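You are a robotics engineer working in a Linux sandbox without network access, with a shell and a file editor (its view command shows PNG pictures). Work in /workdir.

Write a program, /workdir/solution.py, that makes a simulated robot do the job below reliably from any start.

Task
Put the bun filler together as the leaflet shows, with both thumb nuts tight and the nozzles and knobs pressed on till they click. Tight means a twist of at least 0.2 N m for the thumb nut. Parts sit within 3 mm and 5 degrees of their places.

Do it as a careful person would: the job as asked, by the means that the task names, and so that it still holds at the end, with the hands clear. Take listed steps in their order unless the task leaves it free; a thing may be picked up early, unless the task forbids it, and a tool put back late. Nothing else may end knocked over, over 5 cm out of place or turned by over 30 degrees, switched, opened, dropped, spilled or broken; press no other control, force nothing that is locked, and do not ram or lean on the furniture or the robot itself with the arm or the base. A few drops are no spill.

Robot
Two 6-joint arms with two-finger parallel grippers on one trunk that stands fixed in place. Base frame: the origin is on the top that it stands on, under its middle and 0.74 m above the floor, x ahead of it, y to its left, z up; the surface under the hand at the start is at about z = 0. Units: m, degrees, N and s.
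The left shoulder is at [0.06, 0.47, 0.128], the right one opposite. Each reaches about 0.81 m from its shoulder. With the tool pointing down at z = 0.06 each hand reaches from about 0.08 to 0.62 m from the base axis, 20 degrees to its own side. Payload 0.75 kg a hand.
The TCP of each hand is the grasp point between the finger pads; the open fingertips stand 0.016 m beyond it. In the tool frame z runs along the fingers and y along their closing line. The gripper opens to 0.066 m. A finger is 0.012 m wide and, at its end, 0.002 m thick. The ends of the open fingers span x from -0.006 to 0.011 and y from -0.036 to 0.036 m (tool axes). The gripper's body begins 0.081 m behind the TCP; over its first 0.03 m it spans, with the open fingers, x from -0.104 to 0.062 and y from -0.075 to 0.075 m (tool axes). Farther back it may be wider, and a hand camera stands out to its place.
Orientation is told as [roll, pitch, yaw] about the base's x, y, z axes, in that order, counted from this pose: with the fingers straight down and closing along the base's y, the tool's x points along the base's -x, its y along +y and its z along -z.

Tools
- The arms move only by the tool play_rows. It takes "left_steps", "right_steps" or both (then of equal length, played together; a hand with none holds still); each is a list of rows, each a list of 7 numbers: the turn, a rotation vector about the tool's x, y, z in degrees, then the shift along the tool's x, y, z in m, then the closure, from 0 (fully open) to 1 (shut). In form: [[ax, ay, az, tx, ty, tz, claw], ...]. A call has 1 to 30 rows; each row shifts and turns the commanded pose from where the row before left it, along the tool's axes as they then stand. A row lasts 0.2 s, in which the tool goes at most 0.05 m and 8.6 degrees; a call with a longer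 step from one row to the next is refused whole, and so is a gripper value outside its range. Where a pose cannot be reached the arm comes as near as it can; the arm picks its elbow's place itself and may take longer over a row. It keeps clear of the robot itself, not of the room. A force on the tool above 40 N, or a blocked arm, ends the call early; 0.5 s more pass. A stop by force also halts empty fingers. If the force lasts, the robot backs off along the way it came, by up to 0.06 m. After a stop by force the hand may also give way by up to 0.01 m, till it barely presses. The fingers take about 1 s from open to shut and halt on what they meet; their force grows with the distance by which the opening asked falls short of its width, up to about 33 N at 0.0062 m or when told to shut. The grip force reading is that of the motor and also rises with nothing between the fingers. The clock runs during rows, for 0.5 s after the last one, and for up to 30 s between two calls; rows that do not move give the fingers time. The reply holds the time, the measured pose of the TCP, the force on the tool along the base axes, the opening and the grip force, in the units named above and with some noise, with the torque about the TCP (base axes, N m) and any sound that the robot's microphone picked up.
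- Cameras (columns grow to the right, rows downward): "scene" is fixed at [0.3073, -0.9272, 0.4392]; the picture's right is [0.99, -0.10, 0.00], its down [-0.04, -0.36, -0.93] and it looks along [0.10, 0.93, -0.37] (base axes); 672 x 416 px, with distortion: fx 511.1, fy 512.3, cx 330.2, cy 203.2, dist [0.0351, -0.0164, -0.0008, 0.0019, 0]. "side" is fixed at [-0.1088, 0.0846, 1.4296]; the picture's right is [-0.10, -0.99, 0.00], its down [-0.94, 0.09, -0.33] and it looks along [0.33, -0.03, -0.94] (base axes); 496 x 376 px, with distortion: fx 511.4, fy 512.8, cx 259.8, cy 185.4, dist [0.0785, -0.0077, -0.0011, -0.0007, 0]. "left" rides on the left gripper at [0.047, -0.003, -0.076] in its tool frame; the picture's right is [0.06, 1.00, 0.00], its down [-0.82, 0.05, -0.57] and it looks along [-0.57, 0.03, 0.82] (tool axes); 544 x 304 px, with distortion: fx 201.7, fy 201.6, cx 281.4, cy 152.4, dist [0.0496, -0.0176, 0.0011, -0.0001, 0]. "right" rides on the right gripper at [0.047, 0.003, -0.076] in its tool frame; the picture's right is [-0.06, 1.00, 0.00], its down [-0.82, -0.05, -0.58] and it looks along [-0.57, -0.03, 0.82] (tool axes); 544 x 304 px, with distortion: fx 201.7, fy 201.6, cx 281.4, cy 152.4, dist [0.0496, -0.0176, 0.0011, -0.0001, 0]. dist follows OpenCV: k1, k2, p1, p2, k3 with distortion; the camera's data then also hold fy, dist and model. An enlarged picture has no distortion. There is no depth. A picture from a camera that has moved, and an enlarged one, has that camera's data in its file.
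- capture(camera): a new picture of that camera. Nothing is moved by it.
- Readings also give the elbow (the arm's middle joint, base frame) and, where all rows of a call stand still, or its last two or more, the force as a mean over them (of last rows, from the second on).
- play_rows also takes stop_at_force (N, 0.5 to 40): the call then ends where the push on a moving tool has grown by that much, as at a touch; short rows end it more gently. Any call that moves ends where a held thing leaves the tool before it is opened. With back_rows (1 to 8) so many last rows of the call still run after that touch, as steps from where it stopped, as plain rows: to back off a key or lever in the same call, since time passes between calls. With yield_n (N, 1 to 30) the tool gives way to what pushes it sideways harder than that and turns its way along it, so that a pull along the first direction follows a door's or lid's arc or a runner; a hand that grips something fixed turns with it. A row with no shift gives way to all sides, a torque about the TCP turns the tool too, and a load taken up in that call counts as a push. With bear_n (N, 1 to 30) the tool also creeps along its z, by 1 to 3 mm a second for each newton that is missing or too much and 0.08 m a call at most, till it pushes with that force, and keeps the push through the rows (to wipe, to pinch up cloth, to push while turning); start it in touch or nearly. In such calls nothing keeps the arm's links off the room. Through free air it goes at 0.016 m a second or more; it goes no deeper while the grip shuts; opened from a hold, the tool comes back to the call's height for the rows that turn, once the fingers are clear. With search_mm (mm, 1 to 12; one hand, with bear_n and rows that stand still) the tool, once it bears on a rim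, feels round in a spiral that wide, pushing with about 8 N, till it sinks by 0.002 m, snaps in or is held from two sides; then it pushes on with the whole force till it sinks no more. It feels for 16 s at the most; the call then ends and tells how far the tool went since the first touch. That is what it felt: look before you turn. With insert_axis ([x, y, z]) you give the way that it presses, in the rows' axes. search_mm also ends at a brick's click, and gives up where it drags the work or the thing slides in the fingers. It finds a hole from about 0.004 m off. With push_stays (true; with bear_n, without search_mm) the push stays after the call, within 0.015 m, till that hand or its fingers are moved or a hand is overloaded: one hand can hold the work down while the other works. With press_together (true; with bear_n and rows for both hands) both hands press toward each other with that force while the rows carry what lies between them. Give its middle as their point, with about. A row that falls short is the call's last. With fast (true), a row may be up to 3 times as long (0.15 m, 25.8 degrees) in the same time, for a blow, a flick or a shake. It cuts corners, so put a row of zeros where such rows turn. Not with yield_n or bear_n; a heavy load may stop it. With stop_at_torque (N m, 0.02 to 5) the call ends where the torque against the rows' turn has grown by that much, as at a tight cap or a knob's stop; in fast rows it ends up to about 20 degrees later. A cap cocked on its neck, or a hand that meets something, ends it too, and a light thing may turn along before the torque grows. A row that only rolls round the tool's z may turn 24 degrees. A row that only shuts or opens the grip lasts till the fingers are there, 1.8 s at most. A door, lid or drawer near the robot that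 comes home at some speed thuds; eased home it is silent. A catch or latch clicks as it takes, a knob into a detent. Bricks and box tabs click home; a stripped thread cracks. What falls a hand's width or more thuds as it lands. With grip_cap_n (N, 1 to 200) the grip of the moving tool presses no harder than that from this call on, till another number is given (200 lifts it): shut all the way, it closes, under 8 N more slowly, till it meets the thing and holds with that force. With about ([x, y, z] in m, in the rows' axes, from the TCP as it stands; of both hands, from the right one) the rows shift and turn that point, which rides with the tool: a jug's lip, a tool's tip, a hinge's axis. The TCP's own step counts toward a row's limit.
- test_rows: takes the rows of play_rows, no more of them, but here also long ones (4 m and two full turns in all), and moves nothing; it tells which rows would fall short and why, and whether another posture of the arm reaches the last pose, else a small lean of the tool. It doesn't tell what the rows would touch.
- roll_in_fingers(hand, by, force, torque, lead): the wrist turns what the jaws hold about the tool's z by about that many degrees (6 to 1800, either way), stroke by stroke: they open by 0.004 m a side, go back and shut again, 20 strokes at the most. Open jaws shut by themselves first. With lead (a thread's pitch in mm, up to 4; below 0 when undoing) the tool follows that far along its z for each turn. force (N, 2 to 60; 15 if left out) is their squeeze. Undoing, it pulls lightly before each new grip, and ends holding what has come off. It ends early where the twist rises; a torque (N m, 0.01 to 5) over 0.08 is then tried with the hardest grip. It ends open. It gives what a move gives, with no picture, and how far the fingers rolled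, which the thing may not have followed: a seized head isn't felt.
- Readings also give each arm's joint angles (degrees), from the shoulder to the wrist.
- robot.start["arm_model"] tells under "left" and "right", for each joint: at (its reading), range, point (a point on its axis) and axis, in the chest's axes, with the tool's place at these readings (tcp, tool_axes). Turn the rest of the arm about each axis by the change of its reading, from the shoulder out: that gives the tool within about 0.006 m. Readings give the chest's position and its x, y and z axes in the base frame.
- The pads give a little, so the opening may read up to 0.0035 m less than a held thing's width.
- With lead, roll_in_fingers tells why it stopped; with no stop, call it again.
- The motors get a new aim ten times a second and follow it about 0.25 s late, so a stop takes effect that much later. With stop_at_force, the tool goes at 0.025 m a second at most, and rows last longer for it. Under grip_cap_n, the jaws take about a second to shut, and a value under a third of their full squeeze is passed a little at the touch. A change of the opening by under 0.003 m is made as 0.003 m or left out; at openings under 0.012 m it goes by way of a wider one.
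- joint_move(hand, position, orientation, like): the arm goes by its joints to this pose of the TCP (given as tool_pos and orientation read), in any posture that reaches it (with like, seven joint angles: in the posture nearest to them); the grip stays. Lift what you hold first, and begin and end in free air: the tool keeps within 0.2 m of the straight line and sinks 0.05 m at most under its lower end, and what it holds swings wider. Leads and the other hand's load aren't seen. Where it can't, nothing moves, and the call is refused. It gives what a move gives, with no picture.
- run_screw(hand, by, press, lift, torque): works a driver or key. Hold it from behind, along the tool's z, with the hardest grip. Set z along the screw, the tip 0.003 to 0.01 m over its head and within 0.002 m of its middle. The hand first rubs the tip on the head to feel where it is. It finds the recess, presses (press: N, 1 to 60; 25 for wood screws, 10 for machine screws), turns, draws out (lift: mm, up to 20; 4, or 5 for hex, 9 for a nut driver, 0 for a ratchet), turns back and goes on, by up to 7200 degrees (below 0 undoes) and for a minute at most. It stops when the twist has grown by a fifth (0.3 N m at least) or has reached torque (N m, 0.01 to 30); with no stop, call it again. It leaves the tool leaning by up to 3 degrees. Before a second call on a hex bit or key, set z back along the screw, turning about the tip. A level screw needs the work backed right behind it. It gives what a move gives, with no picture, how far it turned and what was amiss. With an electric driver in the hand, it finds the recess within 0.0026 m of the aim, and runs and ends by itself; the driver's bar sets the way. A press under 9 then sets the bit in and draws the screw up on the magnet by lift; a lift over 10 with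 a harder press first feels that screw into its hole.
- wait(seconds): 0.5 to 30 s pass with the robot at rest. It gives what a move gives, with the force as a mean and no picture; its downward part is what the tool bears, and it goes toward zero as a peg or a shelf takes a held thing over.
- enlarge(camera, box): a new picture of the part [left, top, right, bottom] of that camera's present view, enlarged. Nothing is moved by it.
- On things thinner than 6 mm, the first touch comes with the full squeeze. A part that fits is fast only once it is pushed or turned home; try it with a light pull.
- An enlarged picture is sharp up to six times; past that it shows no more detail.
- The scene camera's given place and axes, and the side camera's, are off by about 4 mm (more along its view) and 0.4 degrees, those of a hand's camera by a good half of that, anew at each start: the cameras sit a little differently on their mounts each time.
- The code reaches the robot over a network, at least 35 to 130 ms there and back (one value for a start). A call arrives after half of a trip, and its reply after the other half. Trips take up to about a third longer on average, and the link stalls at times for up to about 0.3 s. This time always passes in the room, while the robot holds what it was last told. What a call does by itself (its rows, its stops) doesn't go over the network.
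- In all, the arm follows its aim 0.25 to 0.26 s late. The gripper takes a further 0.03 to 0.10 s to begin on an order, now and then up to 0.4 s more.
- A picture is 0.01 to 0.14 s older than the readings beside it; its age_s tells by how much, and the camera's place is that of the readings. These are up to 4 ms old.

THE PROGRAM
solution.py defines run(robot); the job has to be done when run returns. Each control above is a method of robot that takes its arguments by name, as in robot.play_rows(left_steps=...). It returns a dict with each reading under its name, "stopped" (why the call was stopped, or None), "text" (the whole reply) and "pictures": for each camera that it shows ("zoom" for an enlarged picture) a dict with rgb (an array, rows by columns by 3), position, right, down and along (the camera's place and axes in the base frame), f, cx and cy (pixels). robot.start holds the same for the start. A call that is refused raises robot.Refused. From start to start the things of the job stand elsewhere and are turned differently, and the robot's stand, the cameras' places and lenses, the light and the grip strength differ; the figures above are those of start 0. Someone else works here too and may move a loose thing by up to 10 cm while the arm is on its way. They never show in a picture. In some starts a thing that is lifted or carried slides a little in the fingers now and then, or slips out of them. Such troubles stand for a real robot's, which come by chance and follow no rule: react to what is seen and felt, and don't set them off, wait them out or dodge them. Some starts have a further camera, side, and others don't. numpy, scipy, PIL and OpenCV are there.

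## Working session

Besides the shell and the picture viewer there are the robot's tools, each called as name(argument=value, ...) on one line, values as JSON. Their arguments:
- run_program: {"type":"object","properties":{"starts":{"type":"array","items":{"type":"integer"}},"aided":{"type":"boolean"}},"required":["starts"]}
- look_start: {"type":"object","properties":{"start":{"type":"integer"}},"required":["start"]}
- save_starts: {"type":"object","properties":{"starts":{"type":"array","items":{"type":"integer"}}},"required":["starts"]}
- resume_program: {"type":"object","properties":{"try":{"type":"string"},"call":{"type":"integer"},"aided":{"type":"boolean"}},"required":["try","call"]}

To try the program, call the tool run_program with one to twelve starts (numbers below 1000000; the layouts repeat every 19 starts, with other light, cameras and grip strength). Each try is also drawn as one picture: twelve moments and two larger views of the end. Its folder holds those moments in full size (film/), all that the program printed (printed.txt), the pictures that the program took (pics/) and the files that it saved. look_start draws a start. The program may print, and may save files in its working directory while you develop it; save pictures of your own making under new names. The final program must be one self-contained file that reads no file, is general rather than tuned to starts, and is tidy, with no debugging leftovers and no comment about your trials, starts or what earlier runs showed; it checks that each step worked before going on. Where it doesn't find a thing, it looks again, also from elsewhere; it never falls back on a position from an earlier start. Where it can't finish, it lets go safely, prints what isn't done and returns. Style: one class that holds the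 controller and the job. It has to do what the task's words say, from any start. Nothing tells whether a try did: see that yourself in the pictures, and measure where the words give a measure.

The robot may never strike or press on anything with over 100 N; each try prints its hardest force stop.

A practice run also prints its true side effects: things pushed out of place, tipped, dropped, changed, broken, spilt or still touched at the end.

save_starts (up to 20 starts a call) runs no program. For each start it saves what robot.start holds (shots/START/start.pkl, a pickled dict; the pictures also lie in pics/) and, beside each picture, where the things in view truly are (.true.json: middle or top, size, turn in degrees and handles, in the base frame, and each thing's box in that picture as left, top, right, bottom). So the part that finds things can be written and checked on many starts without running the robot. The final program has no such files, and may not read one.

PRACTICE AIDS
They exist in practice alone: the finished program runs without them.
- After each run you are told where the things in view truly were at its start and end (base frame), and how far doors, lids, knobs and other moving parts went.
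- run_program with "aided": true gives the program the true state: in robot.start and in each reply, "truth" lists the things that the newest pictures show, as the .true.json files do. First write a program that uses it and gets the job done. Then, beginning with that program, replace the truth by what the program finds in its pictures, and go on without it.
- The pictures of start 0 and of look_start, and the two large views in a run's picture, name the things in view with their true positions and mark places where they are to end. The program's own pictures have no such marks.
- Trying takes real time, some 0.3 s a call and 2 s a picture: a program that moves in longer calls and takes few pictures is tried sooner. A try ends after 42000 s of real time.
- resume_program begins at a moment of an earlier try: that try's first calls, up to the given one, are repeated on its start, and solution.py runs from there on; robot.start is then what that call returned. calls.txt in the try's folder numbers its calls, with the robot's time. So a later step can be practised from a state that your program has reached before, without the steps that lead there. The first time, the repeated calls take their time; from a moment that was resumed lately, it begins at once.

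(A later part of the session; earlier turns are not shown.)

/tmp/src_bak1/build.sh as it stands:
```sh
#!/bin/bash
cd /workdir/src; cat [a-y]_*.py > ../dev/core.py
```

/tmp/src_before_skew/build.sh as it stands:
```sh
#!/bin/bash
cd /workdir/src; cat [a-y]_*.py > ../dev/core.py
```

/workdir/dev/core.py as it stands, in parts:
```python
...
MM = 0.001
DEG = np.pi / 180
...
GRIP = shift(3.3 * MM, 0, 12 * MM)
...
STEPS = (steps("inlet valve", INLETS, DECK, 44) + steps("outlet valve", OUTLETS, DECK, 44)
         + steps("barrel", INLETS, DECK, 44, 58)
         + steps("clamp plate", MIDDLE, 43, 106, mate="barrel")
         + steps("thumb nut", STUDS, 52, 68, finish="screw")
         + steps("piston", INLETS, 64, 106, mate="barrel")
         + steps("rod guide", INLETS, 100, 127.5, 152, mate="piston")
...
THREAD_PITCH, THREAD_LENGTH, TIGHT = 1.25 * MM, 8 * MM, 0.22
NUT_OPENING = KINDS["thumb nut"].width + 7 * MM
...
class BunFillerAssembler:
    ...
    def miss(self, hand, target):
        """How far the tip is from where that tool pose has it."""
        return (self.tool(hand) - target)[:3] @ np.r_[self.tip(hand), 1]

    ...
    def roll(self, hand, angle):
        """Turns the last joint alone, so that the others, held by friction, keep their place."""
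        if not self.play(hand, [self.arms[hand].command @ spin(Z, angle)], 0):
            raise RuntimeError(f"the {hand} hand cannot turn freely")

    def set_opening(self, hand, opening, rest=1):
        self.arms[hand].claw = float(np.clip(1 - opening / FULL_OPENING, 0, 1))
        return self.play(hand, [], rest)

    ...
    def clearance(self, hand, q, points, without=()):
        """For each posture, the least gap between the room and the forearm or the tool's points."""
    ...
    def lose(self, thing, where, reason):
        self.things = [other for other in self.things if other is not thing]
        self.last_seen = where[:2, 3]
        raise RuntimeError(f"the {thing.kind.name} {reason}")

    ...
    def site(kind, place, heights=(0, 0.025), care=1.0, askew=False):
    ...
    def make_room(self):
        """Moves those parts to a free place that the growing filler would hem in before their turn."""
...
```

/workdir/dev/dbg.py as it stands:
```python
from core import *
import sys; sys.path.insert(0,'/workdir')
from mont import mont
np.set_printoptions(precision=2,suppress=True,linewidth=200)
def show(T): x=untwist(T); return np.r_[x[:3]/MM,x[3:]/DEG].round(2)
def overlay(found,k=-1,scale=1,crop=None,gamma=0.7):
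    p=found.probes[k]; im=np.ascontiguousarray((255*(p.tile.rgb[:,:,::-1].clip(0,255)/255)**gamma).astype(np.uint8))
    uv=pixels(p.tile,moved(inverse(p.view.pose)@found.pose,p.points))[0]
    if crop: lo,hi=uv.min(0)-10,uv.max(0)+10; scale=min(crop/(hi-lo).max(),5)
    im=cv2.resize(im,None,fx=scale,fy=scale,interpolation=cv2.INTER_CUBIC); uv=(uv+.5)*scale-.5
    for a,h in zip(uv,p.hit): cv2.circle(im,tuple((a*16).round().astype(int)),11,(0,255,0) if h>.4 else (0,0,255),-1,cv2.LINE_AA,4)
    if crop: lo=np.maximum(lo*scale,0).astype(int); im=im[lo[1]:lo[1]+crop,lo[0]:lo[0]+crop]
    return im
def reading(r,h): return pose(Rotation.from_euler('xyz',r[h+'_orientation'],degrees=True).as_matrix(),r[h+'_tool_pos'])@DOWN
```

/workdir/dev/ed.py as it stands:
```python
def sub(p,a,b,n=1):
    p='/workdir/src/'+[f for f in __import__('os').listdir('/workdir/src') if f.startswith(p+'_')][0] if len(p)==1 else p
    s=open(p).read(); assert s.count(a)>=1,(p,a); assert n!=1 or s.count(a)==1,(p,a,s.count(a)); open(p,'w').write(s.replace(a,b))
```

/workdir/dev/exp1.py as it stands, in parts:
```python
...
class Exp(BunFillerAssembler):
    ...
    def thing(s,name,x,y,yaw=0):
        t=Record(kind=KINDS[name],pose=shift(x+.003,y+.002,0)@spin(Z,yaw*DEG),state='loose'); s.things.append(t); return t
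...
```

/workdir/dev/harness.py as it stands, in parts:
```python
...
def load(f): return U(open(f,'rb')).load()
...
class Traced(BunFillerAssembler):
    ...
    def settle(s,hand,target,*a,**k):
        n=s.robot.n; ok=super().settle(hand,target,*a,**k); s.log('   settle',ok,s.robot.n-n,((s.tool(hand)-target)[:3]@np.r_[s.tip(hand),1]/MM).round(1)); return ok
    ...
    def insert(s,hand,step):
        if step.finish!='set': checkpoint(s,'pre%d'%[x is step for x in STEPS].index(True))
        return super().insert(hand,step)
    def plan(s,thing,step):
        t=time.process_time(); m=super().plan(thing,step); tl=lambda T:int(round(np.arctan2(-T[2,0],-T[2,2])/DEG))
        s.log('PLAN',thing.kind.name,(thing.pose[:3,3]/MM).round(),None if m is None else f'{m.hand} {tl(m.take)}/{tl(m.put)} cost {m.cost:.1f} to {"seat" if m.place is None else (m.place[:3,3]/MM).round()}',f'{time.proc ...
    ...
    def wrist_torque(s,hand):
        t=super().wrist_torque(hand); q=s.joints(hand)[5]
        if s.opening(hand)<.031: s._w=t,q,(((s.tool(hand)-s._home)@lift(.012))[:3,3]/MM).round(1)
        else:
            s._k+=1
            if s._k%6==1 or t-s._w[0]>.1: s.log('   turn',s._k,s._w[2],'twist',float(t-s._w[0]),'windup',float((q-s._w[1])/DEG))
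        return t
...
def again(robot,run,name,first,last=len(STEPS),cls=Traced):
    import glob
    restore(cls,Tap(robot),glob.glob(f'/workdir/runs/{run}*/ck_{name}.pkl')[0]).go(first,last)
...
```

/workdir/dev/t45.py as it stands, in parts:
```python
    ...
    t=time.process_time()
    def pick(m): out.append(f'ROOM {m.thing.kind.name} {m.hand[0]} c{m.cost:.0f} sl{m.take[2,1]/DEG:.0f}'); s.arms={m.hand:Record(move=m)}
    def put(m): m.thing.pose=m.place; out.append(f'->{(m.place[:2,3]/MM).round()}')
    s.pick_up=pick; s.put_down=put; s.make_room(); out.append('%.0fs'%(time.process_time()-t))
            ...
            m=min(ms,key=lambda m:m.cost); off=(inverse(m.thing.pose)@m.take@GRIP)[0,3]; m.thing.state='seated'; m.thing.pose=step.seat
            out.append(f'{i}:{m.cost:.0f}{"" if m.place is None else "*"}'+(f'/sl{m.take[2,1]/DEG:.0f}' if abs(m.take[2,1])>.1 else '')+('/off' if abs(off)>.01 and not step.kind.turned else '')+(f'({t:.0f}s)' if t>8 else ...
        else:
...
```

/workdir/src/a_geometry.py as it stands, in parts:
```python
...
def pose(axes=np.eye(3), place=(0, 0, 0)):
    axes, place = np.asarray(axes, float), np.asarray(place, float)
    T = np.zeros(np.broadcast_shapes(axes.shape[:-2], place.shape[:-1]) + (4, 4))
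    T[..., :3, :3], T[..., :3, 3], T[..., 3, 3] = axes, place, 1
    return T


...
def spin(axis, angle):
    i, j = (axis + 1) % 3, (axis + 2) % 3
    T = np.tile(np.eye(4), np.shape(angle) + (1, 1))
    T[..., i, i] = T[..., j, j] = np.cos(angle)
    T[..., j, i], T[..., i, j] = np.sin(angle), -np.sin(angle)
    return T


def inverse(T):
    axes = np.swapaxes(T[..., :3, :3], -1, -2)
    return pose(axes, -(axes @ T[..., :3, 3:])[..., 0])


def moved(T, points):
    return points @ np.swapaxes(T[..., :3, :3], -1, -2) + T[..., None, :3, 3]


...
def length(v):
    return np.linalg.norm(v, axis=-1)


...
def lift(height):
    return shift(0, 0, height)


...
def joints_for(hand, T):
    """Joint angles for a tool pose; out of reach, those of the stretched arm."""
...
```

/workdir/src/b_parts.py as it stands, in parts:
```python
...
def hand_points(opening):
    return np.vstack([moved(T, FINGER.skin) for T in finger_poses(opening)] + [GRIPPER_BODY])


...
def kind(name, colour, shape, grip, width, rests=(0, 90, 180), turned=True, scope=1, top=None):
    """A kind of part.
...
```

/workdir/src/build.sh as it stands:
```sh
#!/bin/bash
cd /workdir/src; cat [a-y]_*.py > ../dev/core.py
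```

View /workdir/runs/040_start16/film.png

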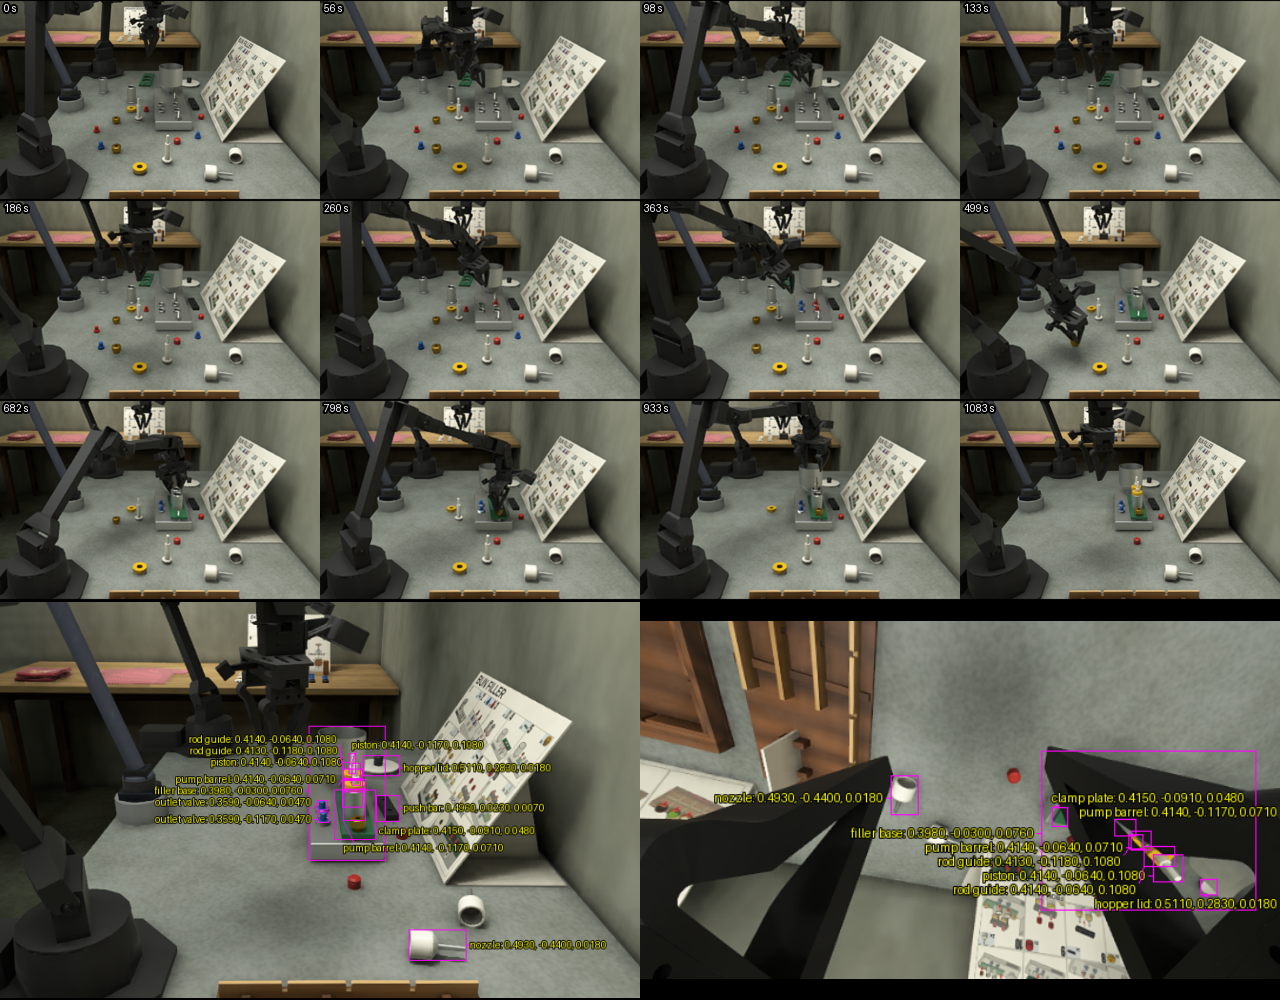

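```bash
cd /workdir; cat tx; ./tx 040 16 624 662 right; ./tx 040 16 512 527 right
```

```text
#!/bin/bash
# tx RUN START FROM TO HAND : compact readings
d=$(ls -d /workdir/runs/$1_start$2 | head -1)
awk -v a=$3 -v b=$4 -v h=$5 '/^--- /{n=$2; p=(n>=a&&n<=b); if(p){s=$0; sub(/play_rows /,"",s); gsub(/['"'"'{}]|_steps/,"",s); printf "\n%s",s}; next} p&&$0~"^"h"_(tool_pos|force|torque|gripper_width|gripper_force|joint angles)"{s=$0; sub(/^[a-z]*_/,"",s); sub(/^[a-z_ ]*: /,"",s); gsub(/ /,"",s); printf " %s",s} p&&/^stopped|^heard|out of reach/{printf " !%s",substr($0,1,70)} END{print ""}' $d/texts.txt

--- 624 right: 6 [0.416,-0.1766,0.0824] [-0.9,-0.2,-1.5] [0.1,-0.21,0.02] 0.035 0.1 [40.3,24.4,0.0,84.0,-1.9,72.1,-57.6]
--- 625 right: 1 [0.417,-0.1772,0.0829] [-2.0,-2.4,-0.8] [0.2,-0.18,-0.02] 0.0261 25.9 [40.2,24.4,0.0,83.9,-2.0,72.1,-58.0]
--- 626 right: 6 [0.416,-0.1759,0.0825] [2.8,3.7,-1.3] [-0.35,0.09,0.08] 0.0261 26.2 [40.3,24.4,0.0,83.9,-1.9,72.1,61.0]
--- 627 right: 1 [0.4162,-0.1758,0.0825] [3.6,3.1,-1.2] [-0.17,0.11,0.02] 0.035 0.0 [40.3,24.4,0.0,84.0,-1.8,72.0,61.6]
--- 628 right: 6 [0.4165,-0.1764,0.0827] [1.3,0.1,-1.9] [0.01,0.06,-0.01] 0.035 0.1 [40.3,24.4,0.0,83.9,-2.0,72.0,-57.2]
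--- 629 right: 1 [0.4168,-0.1765,0.0828] [3.8,3.8,1.2] [-0.27,0.05,-0.06] 0.0261 26.2 [40.3,24.4,0.0,84.0,-2.0,72.0,-58.1]
--- 630 right: 6 [0.4166,-0.1763,0.0827] [1.6,2.3,-0.5] [-0.32,0.09,0.06] 0.0261 26.6 [40.3,24.4,0.0,84.0,-2.0,72.0,61.0]
--- 631 right: 1 [0.4169,-0.176,0.0826] [3.9,3.8,0.2] [-0.13,0.09,0.03] 0.035 0.0 [40.3,24.4,0.0,84.0,-2.0,71.8,61.9]
--- 632 right: 6 [0.4161,-0.1767,0.083] [-0.8,-0.1,-1.5] [0.03,-0.07,0.03] 0.035 0.1 [40.2,24.3,0.0,84.0,-1.8,72.1,-57.4]
--- 633 right: 2 [0.4169,-0.1768,0.0786] [-8.6,-6.0,-1.7] [0.11,0.02,-0.03] 0.035 0.0 [40.3,25.1,0.0,83.7,-2.2,72.2,-57.8]
--- 634 right: 2 [0.4168,-0.1746,0.0782] [-8.3,-7.4,-2.0] [0.07,-0.19,0.05] 0.035 0.1 [40.4,25.3,0.0,83.3,-1.9,72.2,-57.8]
--- 635 right: 1 [0.4163,-0.1747,0.0782] [-7.7,-7.9,-0.1] [0.22,-0.19,0.03] 0.0261 25.7 [40.4,25.3,0.0,83.3,-1.9,72.5,-57.8]
--- 636 right: 6 [0.4184,-0.1767,0.0781] [-8.1,-10.3,-1.1] [0.35,-0.26,0.11] 0.0261 26.2 [40.2,25.5,0.0,83.1,-2.2,72.6,61.1]
--- 637 right: 1 [0.4186,-0.1776,0.078] [0.1,0.9,0.2] [-0.12,0.1,0.05] 0.0343 0.1 [40.1,25.5,0.0,83.1,-2.2,72.7,61.1]
--- 638 right: 6 [0.4174,-0.1741,0.0788] [-2.8,-2.1,0.2] [-0.07,0.09,-0.01] 0.0343 0.1 [40.4,25.5,0.0,82.9,-1.9,72.7,-57.2]
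--- 639 right: 1 [0.4165,-0.1739,0.0787] [-7.1,-5.9,0.4] [0.09,-0.05,-0.03] 0.0261 26.0 [40.5,25.5,0.0,82.9,-1.8,72.9,-57.9]
--- 640 right: 6 [0.4201,-0.1775,0.0786] [-2.3,-5.6,1.0] [0.09,-0.03,0.18] 0.0271 26.2 [40.0,25.6,0.0,82.8,-2.2,72.7,60.7]
--- 641 right: 1 [0.4201,-0.1775,0.0786] [0.7,0.7,-0.1] [-0.11,0.05,0.01] 0.0347 0.1 [40.0,25.6,0.0,82.8,-2.3,72.7,61.2]
--- 642 right: 6 [0.4175,-0.1739,0.0789] [-1.6,-1.3,0.2] [-0.1,0.05,0.0] 0.0347 0.1 [40.4,25.6,0.0,82.8,-1.8,72.7,-57.4]
--- 643 right: 1 [0.4163,-0.174,0.0789] [-9.5,-6.4,-0.2] [0.17,-0.3,-0.05] 0.0267 26.4 [40.4,25.6,0.0,82.7,-1.7,73.0,-58.0]
--- 644 right: 6 [0.4215,-0.1779,0.0786] [-1.5,-5.7,0.7] [0.18,-0.1,0.18] 0.0271 25.9 [39.9,25.6,0.0,82.7,-2.3,72.7,60.6]
--- 645 right: 1 [0.4214,-0.1779,0.0786] [0.6,0.5,0.6] [-0.09,0.04,-0.02] 0.0347 0.0 [39.9,25.6,0.0,82.7,-2.3,72.7,61.0]
--- 646 right: 6 [0.4181,-0.1735,0.0786] [-5.6,-3.9,0.6] [0.01,-0.16,0.03] 0.0347 0.1 [40.4,25.6,0.0,82.7,-1.8,72.7,-57.7]
--- 647 right: 1 [0.4163,-0.1737,0.0785] [-8.4,-7.2,0.9] [0.21,-0.3,0.01] 0.0267 25.7 [40.4,25.7,0.0,82.7,-1.7,73.1,-58.1]
--- 648 right: 6 [0.4214,-0.1778,0.0783] [-1.9,-6.7,0.9] [0.15,-0.1,0.2] 0.0271 26.0 [39.9,25.7,0.0,82.7,-2.3,72.7,60.5]
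--- 649 right: 1 [0.4214,-0.1779,0.0782] [1.3,0.9,0.1] [-0.11,0.04,-0.06] 0.0347 0.1 [39.9,25.7,0.0,82.7,-2.3,72.7,60.6]
--- 650 right: 6 [0.418,-0.1735,0.0782] [-4.8,-3.1,0.0] [0.07,-0.12,0.02] 0.0347 0.0 [40.4,25.7,0.0,82.7,-1.9,72.7,-57.5]
--- 651 right: 1 [0.4165,-0.1736,0.0783] [-4.1,-1.7,4.8] [-0.24,0.11,-0.01] 0.0267 25.9 [40.5,25.7,0.0,82.7,-1.8,73.1,-58.0]
--- 652 right: 6 [0.4216,-0.1778,0.0782] [-1.8,-4.3,1.3] [0.18,-0.13,0.16] 0.0271 25.8 [39.9,25.7,0.0,82.7,-2.3,72.7,60.4]
--- 653 right: 1 [0.4215,-0.178,0.0782] [-0.4,0.9,0.7] [-0.13,0.04,-0.03] 0.0347 0.2 [39.9,25.7,0.0,82.7,-2.3,72.8,60.6]
--- 654 right: 6 [0.419,-0.1734,0.0782] [-0.1,-0.3,0.3] [0.1,-0.15,-0.01] 0.0347 0.1 [40.2,25.8,0.0,82.6,-1.7,72.5,-58.0]
--- 655 right: 1 [0.4165,-0.1736,0.078] [-6.1,-5.1,0.7] [0.15,-0.22,0.0] 0.0267 25.9 [40.4,25.8,0.0,82.6,-1.6,73.1,-58.0]
--- 656 right: 6 [0.4213,-0.1778,0.0778] [-2.2,-5.1,0.3] [0.11,-0.14,0.23] 0.0271 25.9 [39.9,25.8,0.0,82.7,-2.3,72.8,60.5]
--- 657 right: 1 [0.4211,-0.1778,0.0778] [-0.3,0.1,0.7] [-0.12,0.07,-0.02] 0.0347 0.1 [39.9,25.8,0.0,82.7,-2.3,72.8,60.8]
--- 658 right: 3 [0.4199,-0.1754,0.0778] [-1.3,-2.7,0.5] [0.2,-0.14,0.0] 0.0347 0.1 [40.1,25.8,0.0,82.6,-1.9,72.6,2.9]
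--- 659 right: 5 [0.4187,-0.175,0.1129] [-0.8,-0.9,-5.6] [0.15,-0.1,0.01] 0.0347 0.1 [40.1,23.6,0.0,79.2,-1.7,78.1,2.5]
--- 660 right: 10 [0.3911,-0.1879,0.1272] [1.9,1.0,3.9] [-0.16,0.13,-0.12] 0.0347 0.1 [48.2,3.1,0.0,111.5,-25.6,42.8,49.0]
--- 661 right: 1 [0.391,-0.1889,0.1268] [-2.4,-1.5,-2.7] [0.13,-0.15,0.1] 0.0657 0.1 [48.2,3.1,0.0,111.5,-25.6,43.1,49.2]

--- 512 right: 3 [0.4162,-0.0065,0.0785] [-3.0,-2.7,0.0] [0.07,-0.47,0.03] 0.0264 25.5 [52.1,45.6,0.0,48.1,1.0,78.0,-7.2]
--- 513 right: 1 [0.4153,-0.0066,0.0787] [2.8,4.0,1.1] [-0.02,-0.09,0.06] 0.0343 0.0 [52.1,45.6,0.0,48.1,1.2,78.1,-6.3]
--- 514 right: 3 [0.4158,-0.0071,0.0786] [6.3,8.4,2.3] [-0.06,0.06,-0.02] 0.0343 0.0 [52.1,45.6,0.0,48.1,1.0,78.1,-69.1]
--- 515 right: 1 [0.4152,-0.0075,0.0782] [5.1,7.2,4.6] [-0.38,0.27,-0.04] 0.0271 25.7 [52.1,45.6,0.0,48.2,1.0,78.2,-69.5]
--- 516 right: 3 [0.4155,-0.0077,0.0782] [4.4,6.5,7.3] [-0.25,-0.17,0.03] 0.0261 26.0 [52.1,45.6,0.0,48.2,0.9,78.2,-7.0]
--- 517 right: 1 [0.4152,-0.0074,0.0779] [5.4,8.2,0.8] [-0.14,0.12,0.0] 0.0343 0.1 [52.2,45.5,0.0,48.3,0.9,78.1,-5.9]
--- 518 right: 3 [0.4148,-0.0074,0.0779] [-4.5,-6.9,-2.2] [0.19,-0.08,0.03] 0.0343 0.0 [52.2,45.5,0.0,48.3,0.9,78.2,-69.1]
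--- 519 right: 1 [0.4152,-0.0074,0.078] [-1.2,-1.9,0.9] [-0.23,0.12,-0.03] 0.0271 25.7 [52.2,45.5,0.0,48.3,0.9,78.1,-69.5]
--- 520 right: 3 [0.4153,-0.0081,0.0786] [-2.4,-4.5,0.8] [0.12,-0.22,0.37] 0.0264 26.3 [52.1,45.6,0.0,48.1,0.8,78.4,-8.0]
--- 521 right: 1 [0.4144,-0.0073,0.0782] [-1.4,-2.0,-0.1] [-0.2,0.05,0.0] 0.0343 0.0 [52.1,45.6,0.0,48.1,1.2,78.5,-6.2]
--- 522 right: 3 [0.4151,-0.0071,0.0788] [-3.5,-4.5,-1.2] [0.11,-0.09,0.0] 0.0343 0.1 [52.1,45.6,0.0,48.1,1.1,78.3,-69.1]
--- 523 right: 1 [0.4151,-0.0071,0.0788] [1.8,1.1,-0.4] [-0.23,0.19,-0.05] 0.0271 25.9 [52.1,45.6,0.0,48.1,1.1,78.3,-69.6]
--- 524 right: 3 [0.4153,-0.0078,0.0787] [-6.9,-9.5,0.4] [0.13,-0.2,0.35] 0.0264 26.4 [52.2,45.6,0.0,48.1,0.8,78.4,-7.8]
--- 525 right: 1 [0.4144,-0.007,0.0789] [-1.9,-1.6,-0.2] [-0.17,0.04,0.0] 0.0343 0.1 [52.2,45.6,0.0,48.1,1.2,78.4,-6.2]
--- 526 right: 2 [0.4148,-0.007,0.0797] [-2.5,-2.1,-1.0] [-0.06,0.16,-0.01] 0.0343 0.1 [52.2,45.6,0.0,47.9,1.1,78.5,-37.1]
--- 527 right: 5 [0.4113,-0.0118,0.1159] [-0.5,-0.2,-5.3] [0.12,-0.12,0.04] 0.0343 0.0 [52.2,43.2,0.0,45.4,1.0,83.2,-37.0]
```

```bash
cd /workdir; PYTHONPATH=dev python - <<'E'
from ed import sub
sub('g','''        return Record(place=place, tools=tools, ways=ways, costs=costs, checked={})
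''','''        foot = moved(place, kind.skin)[:, Z].min()
        return Record(place=place, tools=tools, ways=ways, costs=costs, checked={}, table=foot if foot < 0.01 else 0)
''')
sub('g','''moved(tools[0], points)[:, Z].min() > 0.8 * MM:''','''moved(tools[0], points)[:, Z].min() > site.table + 0.8 * MM:''')
sub('h','''        The pads slip on a tight nut.  No stroke is cut short by a torque stop, since after one the
        wrist swings back and would undo the nut.
''','''        The pads slip on a tight nut and drag the hand aside, so strokes are short once it resists.  None is
        cut short by a torque stop, since after one the wrist swings back and would undo the nut.
''')
sub('h','''        home = lift(height + seat[Z, 3] - nut.pose[Z, 3]) @ home @ spin(Z, -stroke / 2)
        for count in range(int((1.3 * height + 2 * MM) / THREAD_PITCH * 2 * np.pi / stroke)):
            self.roll(hand, -stroke if count else -stroke / 2)
            if length(self.miss(hand, home) * (1, 1, 0.7)) > 3 * MM:
                self.settle(hand, home, (1.5, 2.5), 4)
''','''        home, span, ahead = lift(height + seat[Z, 3] - nut.pose[Z, 3]) @ home, stroke, 0
        for count in range(int((1.3 * height + 2 * MM) / THREAD_PITCH * 2 * np.pi / stroke) + 4):
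            self.roll(hand, -ahead - span / 2)
            start, ahead = home @ spin(Z, -span / 2), span / 2
            if length(self.miss(hand, start) * (1, 1, 0.7)) > (3 if span == stroke else 2) * MM:
                self.settle(hand, start, (1.5, 2.5), 4)
''')
sub('h','''            self.roll(hand, stroke)
            loaded = self.wrist_torque(hand)
            self.set_opening(hand, NUT_OPENING)
            firm += self.wrist_torque(hand) - loaded > TIGHT
            if firm == 2:
                break
        self.roll(hand, -stroke / 2)
''','''            self.roll(hand, span)
            loaded = self.wrist_torque(hand)
            self.set_opening(hand, NUT_OPENING)
            resistance = self.wrist_torque(hand) - loaded
            span = min(stroke, 25 * DEG) if resistance > SNUG else stroke
            firm += resistance > TIGHT
            if firm == 2:
                break
        self.roll(hand, -ahead)
''')
sub('b','''THREAD_PITCH, THREAD_LENGTH, TIGHT = 1.25 * MM, 8 * MM, 0.22
''','''THREAD_PITCH, THREAD_LENGTH = 1.25 * MM, 8 * MM
SNUG, TIGHT = 0.14, 0.25
''')
sub('h','''            if not moves:
                raise RuntimeError(f"no {step.kind.name} is {'within reach' if loose else 'to be seen'}")
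''','''            if not loose:
                raise RuntimeError(f"no {step.kind.name} is to be seen")
            if not moves:
                self.lose(loose[0], loose[0].pose, "cannot be reached where it was seen")
''')
E
bash src/build.sh; cd dev; cat > t46.py <<'E'
from harness import *
d=load('/workdir/runs/040_start16/ck_search.pkl'); s=BunFillerAssembler.__new__(BunFillerAssembler); vars(s).update(d['st'])
def pick(m): print(f'ROOM {m.thing.kind.name} {m.hand[0]} c{m.cost:.0f} sl{m.take[2,1]/DEG:.0f}',show(inverse(m.thing.pose)@m.take@GRIP),joints_for(m.hand,m.take)/DEG,s.clearance(m.hand,joints_for(m.hand,m.take)[None],hand_points(m.thing.kind.width+.012),[m.thing])); s.arms[m.hand].move=m
def put(m): m.thing.pose=m.place; print(f'->{(m.place[:2,3]/MM).round()}')
s.pick_up=pick; s.put_down=put; s.make_room()
for i,step in enumerate(STEPS):
    loose=[t for t in s.things if t.kind is step.kind and t.state=='loose']
    m=min([m for t in loose for m in [s.plan(t,step)] if m],key=lambda m:m.cost); m.thing.state='seated'; m.thing.pose=step.seat
    print(f'{i}:{m.cost:.0f}{"" if m.place is None else "*"}'+(f'/sl{m.take[2,1]/DEG:.0f}' if abs(m.take[2,1])>.1 else ''),end=' ')
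E
python t46.py
```

```text
ROOM push bar r c8 sl0 [ -0.   0.   8.  -0. 145.   0.] [ 39.71  59.62  39.48  31.76  62.82 -64.96] [0.]
->[180. 125.]
0:4 1:4 2:4 3:4 4:2 5:6 6:5* 7:4 8:2 9:3 10:2 11:4 12:3 13:3 14:5 15:5 16:19* 17:19* 18:3 
```

```bash
cd /workdir; cat > solution.py <<'E'
import sys; sys.path.insert(0,'/workdir/dev')
from harness import *
def run(robot): again(robot,'040_start16','search','room')
E
```

```text
(no output)
```

resume_program(try="040_start16", call=134, aided=true)

```text
start 16: the program ran to its end; ended at 1417 s after 928 calls; force stops 0; side effects: none; picture: runs/041_start16/film.png
truly, at the start (base frame, m): filler base middle [0.397, -0.03, 0.076], turned -90.0 degrees; inlet valve middle [0.302, -0.035, 0.011], turned 45.0 degrees; outlet valve middle [0.171, -0.299, 0.011], turned -130.0 degrees; pump barrel middle [0.238, 0.057, 0.035], turned 120.0 degrees; piston middle [0.276, -0.115, 0.044], turned 5.0 degrees; rod guide middle [0.244, -0.036, 0.008], turned -44.0 degrees; inlet valve middle [0.139, -0.199, 0.011], turned -5.0 degrees; outlet valve middle [0.473, -0.238, 0.011], turned 22.0 degrees; pump barrel middle [0.101, 0.169, 0.035], turned 51.0 degrees; piston middle [0.366, -0.373, 0.044], turned -2.0 degrees; rod guide middle [0.292, -0.409, 0.008], turned 34.0 degrees; clamp plate middle [0.298, 0.352, 0.005], turned 83.0 degrees; push bar middle [0.496, 0.023, 0.007], turned 95.0 degrees; hopper lid middle [0.511, 0.283, 0.018], turned 119.0 degrees; thumb nut middle [0.22, -0.319, 0.011], turned 12.0 degrees; nozzle middle [0.493, -0.44, 0.018], turned -9.0 degrees
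truly, at the end (base frame, m): filler base middle [0.398, -0.03, 0.076], turned -90.0 degrees; inlet valve middle [0.416, -0.116, 0.047], turned 75.0 degrees; outlet valve middle [0.359, -0.117, 0.047], turned -145.0 degrees; pump barrel middle [0.414, -0.064, 0.071], turned 90.0 degrees; piston middle [0.414, -0.064, 0.108], turned -11.0 degrees; rod guide middle [0.414, -0.117, 0.108], turned -60.0 degrees; inlet valve middle [0.415, -0.063, 0.047], turned -34.0 degrees; outlet valve middle [0.359, -0.064, 0.047], turned 37.0 degrees; pump barrel middle [0.414, -0.117, 0.071], turned -3.0 degrees; piston middle [0.414, -0.117, 0.108], turned 32.0 degrees; rod guide middle [0.414, -0.064, 0.108], turned 80.0 degrees; clamp plate middle [0.415, -0.091, 0.048], turned 91.0 degrees; push bar middle [0.415, -0.09, 0.135], turned 90.0 degrees; hopper lid middle [0.401, 0.082, 0.161], turned 89.0 degrees; thumb nut middle [0.415, -0.005, 0.063], turned 49.0 degrees; nozzle middle [0.359, -0.064, 0.071], turned -14.0 degrees
Setback: the nozzle is not between the fingers
```

```bash
cd /workdir; ./sm 041 16; ./lg 041 16 | grep -E "PICK (push|knob|nozz)|ASIDE" | head -40; ./lg 041 16 | grep -E " turn " | tail -14; ./lg 041 16 | sed -n '/STEP 16/,$p' | grep -vE "settle True|_fit|_seek| fit | seek " | cut -c1-220 | head -90
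```

```text
 ~
248s 0 inlet: <right 5/5 3.9> press(16,False) =[-0.4 0. 0.8 0.9 0.5 0.]  [-2. -2. 0.] tilt 0
281s 1 inlet: <right 0/0 3.7> press(16,False) =[-0.1 -0.1 1.3 -0.1 -0.6 -0.]  [-2. -1. 0.] tilt 2
316s 2 outlet: press(16,False) =[0.2 0.2 -0.2 -0. 0.2 0.]  [-2. -3. 0.] tilt 1
354s 3 outlet: press(16,False) =[0.1 -0. 0. -0.3 -0.3 -0.]  [-3. -2. 0.] tilt 2
387s 4 barrel: <right 25/25 5.6> press(6,False) =[0.1 0. -1.9 -0.1 0. -0.]  [-4. -3. 0.] tilt 0
416s 5 barrel: press(6,False) =[0.2 0.5 -0.3 0.5 0.3 -0.]  [-2. -3. 0.] tilt 0
450s 6 clamp: <0s> <right 5/5 2.6> press(6,False) =[-0. 0.1 -0.4 -0.3 0.2 0.6]  [-2. -3. 1.] tilt 0
517s 7 thumb: <right 20/20 4.0> =[0.2 0.3 9.1 -0.4 -1.7 0.]  [-2. -1. 8.] tilt 0 strokesright64tilt-9,-3/e49 screwed(True,37) =[0.1 0.3 1.6 -0.3 -1. 0.]  [-2. -1. 0.] tilt 0
734s 8 thumb: <right 0/0 2.1> stuck13.7] stuck15.5] =[-0.8 -0.5 7.2 -1.1 -0.5 -0.]   strokesright120tilt0,-0/e84 screwed(True,20) =[-0.8 -0.4 -0.3 -1. -0.6 -0.]  
910s 9 piston: <right 15/15 3.3> press(16,False) =[-0.1 0.1 -0. 0.3 0.2 0.]  [-3. -2. 0.] tilt 0
968s 10 piston: <right 5/5 2.5> press(16,False) =[-0.4 -0.2 1. -0.3 -0.2 -0.]  [-3. -1. 0.] tilt 0
1019s 11 rod: <right 15/15 4.0> press(16,False) =[0.1 -0.3 -1.5 -0.3 -0.1 0.]  [-3. -2. 0.] tilt 0
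1056s 12 rod: <right 5/5 3.1> press(16,False) =[-0.1 0. 0.6 -0.2 0.6 -0.]  [-3. -1. 0.] tilt 0
1094s 13 push: <right 15/15 3.3> press(6,False) =[0.2 1. 0.3 0.3 0.1 0.2]  [-2. -3. 1.] tilt 0
1130s 14 knob: <right 15/15 4.9> *snap* press(28,True) =[0. -0.2 -1.4 0.6 0.5 -0.]  
1165s 15 knob: <right 10/10 4.7> ~ *snap* press(28,True) =[-0.2 0.8 0.7 -0.7 0.9 -0.]  [-1. 26. -15.] tilt 0
1197s 16 nozzle: <0s> STOP[the held thing left the tool; the comman] !!Setback: the nozzle is not between the fingers
1217s 16 nozzle: 1221s] MISSING [] <right 5/5 2.1> *snap* press(28,True) =[-0.8 0.8 0. 1.3 1.2 -0.]  [-2. -3. 1.] tilt 2
1286s 17 nozzle: <0s> <right 5/5 2.1> *snap* press(28,True) =[-0. 1. -0.3 1.7 0.6 -0.]  [-2. -2. -23.] tilt 2
1376s 18 lid: <left 10/10 2.6> press(16,False) =[0.2 -0.1 -2.2 -0.1 -0.4 -0.]  [-5. -2. -0.] tilt 0
[1058 1411s] DONE 19
[134 222s] PICK push bar right [501. 22. -2.] cost 7.66 slant 0.00 lean 35.00
[152 248s] ASIDE [180. 125. 0.]
[831 1094s] PICK push bar right [180. 125. -0.] cost 3.33 slant 0.00 lean 15.00
[856 1130s] PICK knob right [406. -270. 0.] cost 4.87 slant 0.00 lean 15.00
[886 1165s] PICK knob right [512. -99. -0.] cost 4.69 slant 0.00 lean 10.00
[913 1197s] PICK nozzle right [463. -436. 15.] cost 19.25 slant 0.00 lean 5.00
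[931 1221s] PICK nozzle right [449. -428. 16.] cost 17.90 slant 0.00 lean -40.00
[946 1254s] PICK nozzle right [207. 51. 0.] cost 2.08 slant 0.00 lean 5.00
[972 1286s] PICK nozzle right [558. -377. 18.] cost 19.50 slant 0.00 lean 10.00
[986 1311s] PICK nozzle left [255. -234. 17.] cost 17.23 slant 0.00 lean 50.00
[1001 1337s] PICK nozzle right [206. 50. -0.] cost 2.06 slant 0.00 lean 5.00
[429 590s] turn 7 [1.1 2. -0.1] twist 0.11 windup 0.37
[453 617s] turn 13 [1. 2.2 -2.1] twist 0.05 windup 0.87
[478 645s] turn 19 [1.5 2.5 3.4] twist 0.01 windup 0.77
[491 659s] turn 22 [0.4 0.9 -2.2] twist 0.12 windup 0.30
[503 673s] turn 25 [0.3 0.9 -3.2] twist 0.06 windup 0.66
[529 700s] turn 31 [0.9 2.1 0.3] twist 0.11 windup 0.90
[550 723s] turn 36 [0.2 -0.3 2.8] twist 0.42 windup 2.06
[555 728s] turn 37 [-0. -2. 1.3] twist 0.45 windup 1.80
[608 793s] turn 1 [1.7 0.5 -0.5] twist -0.02 windup 0.27
[634 830s] turn 7 [1.1 0.8 -1.] twist 0.02 windup 0.79
[658 863s] turn 13 [0.3 1. -3.8] twist -0.05 windup 0.09
[679 892s] turn 18 [3.8 -0.1 3.1] twist 0.30 windup 1.98
[684 898s] turn 19 [1.3 1.3 -0.4] twist 0.08 windup 0.17
[688 903s] turn 20 [-7. 3.5 -2.1] twist 0.26 windup 1.62
[913 1197s] STEP 16 nozzle
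[913 1197s] PLAN nozzle [558. -377. 18.] right 5/5 cost 19.3 to [255. -234. 18.] 0s
[913 1197s] PLAN nozzle [463. -436. 15.] right 5/5 cost 19.3 to [255. -234. 18.] 0s
[913 1197s] PICK nozzle right [463. -436. 15.] cost 19.25 slant 0.00 lean 5.00
[923 1211s] hold [3.1 0.1 11.5] axis [-84.4 0.1] w 7.30
[924 1214s] STOP stopped in row 5 (right hand): the held thing left the tool; the commanded pose is now the measured one
[924 1214s] PRINT Setback: the nozzle is not between the fingers
[927 1217s] STEP 16 nozzle
[931 1221s] SPOT right [352. -378. 307.] 4s 1 looks ['nozzle']
[931 1221s] MISSING []
[931 1221s] PLAN nozzle [558. -377. 18.] right 10/10 cost 19.5 to [255. -234. 18.] 0s
[931 1221s] PLAN nozzle [449. -428. 16.] right -40/50 cost 17.9 to [205. 50. 0.] 0s
[931 1221s] PICK nozzle right [449. -428. 16.] cost 17.90 slant 0.00 lean -40.00
[940 1239s] hold [4.3 0.2 12.8] axis [-50.6 0.2] w 7.30
[943 1248s] hold [4.4 0.3 12.6] axis [-50.5 0.3] w 7.30
[946 1254s] PLAN nozzle [558. -377. 18.] right 10/10 cost 19.5 to [255. -209. 18.] 0s
[946 1254s] PLAN nozzle [207. 51. 0.] right 5/5 cost 2.1 to seat 0s
[946 1254s] PICK nozzle right [207. 51. 0.] cost 2.08 slant 0.00 lean 5.00
[956 1266s] hold [3.1 0.5 10.3] axis [-4.8 0.6] w 7.30
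[956 1266s] checkpoint pre16
[959 1270s] hold [3.3 0.6 10.5] axis [-4.4 0.6] w 6.90
[962 1275s] SINK True [-1. 0.7 4.7] F [3.1, 5.0, 10.6]
[965 1278s] TEXT ['heard: snap'] ['heard']
[966 1279s] PRESS 28 True 6:0.6,0.9,2.1/10 9:-0.2,0.3,1.5/13 12:-0.9,0.2,-0.2/14 0:-0.6,0.8,-0.5/11
[972 1286s] PLACED nozzle [-0.8 0.8 0. 1.3 1.2 -0.] clicked True truth nozzle [-2. -3. 1.] tilt 2
[972 1286s] checkpoint 16
[972 1286s] STEP 17 nozzle
[972 1286s] PLAN nozzle [558. -377. 18.] right 10/10 cost 19.5 to [255. -234. 18.] 0s
[972 1286s] PICK nozzle right [558. -377. 18.] cost 19.50 slant 0.00 lean 10.00
[981 1300s] hold [4.2 0.1 11.8] axis [-79.6 -0.2] w 6.90
[983 1305s] hold [4.2 0.2 11.8] axis [-79.7 -0.1] w 6.90
[986 1311s] PLAN nozzle [255. -234. 17.] left 50/-40 cost 17.2 to [205. 50. 0.] 0s
[986 1311s] PICK nozzle left [255. -234. 17.] cost 17.23 slant 0.00 lean 50.00
[996 1326s] hold [2.3 0.2 11.2] axis [40.1 0.6] w 7.30
[998 1332s] hold [2.3 -0. 11.4] axis [40. 0.4] w 7.30
[1001 1337s] PLAN nozzle [206. 50. -0.] right 5/5 cost 2.1 to seat 0s
[1001 1337s] PICK nozzle right [206. 50. -0.] cost 2.06 slant 0.00 lean 5.00
[1011 1352s] hold [3.4 0.5 11.1] axis [-5. 0.3] w 7.30
[1011 1352s] checkpoint pre17
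[1014 1357s] hold [3.6 0.6 11.] axis [-4.7 0.5] w 7.30
[1017 1362s] SINK True [-0.6 0.8 4.9] F [0.9, 2.2, 10.6]
[1023 1368s] TEXT ['heard: snap'] ['heard']
[1024 1369s] PRESS 28 True 6:0.7,0.8,4.4/15 9:0.7,1.1,3.5/19 12:-0.4,0.1,2.9/15 14:-0.4,0.1,2.9/20 17:-0.6,0.3,2.7/22 20:-1.7,-0.0,-1.3/20 0:-1.7,0.1,-1.4/9
[1030 1376s] PLACED nozzle [-0. 1. -0.3 1.7 0.6 -0.] clicked True truth outlet valve [-2. -2. -23.] tilt 2
[1030 1376s] checkpoint 17
[1030 1376s] STEP 18 lid
[1030 1376s] PLAN lid [516. 285. -0.] left 10/10 cost 2.6 to seat 0s
[1030 1376s] PICK lid left [516. 285. -0.] cost 2.62 slant 0.00 lean 10.00
[1040 1390s] hold [3.3 -0.2 12.3] axis [-10.2 -0.] w 22.10
[1043 1395s] hold [3.4 -0.2 12.2] axis [-10.2 -0.1] w 22.10
[1046 1399s] SINK True [-0.1 -0.1 -0.1] F [-5.7, 5.3, -3.3]
[1052 1405s] PRESS 16 False 6:-0.4,0.4,-0.5/16 8:-0.5,0.7,-0.5/10 11:-0.6,0.7,-0.5/15 14:-0.9,0.8,-0.6/12 16:-1.1,1.0,-0.6/15 0:-1.1,1.0,-0.5/4
[1058 1411s] PLACED lid [0.2 -0.1 -2.2 -0.1 -0.4 -0.] clicked False truth hopper lid [-5. -2. -0.] tilt 0
[1058 1411s] checkpoint 18
[1058 1411s] DONE 19
[1062 1417s] checkpoint end
```

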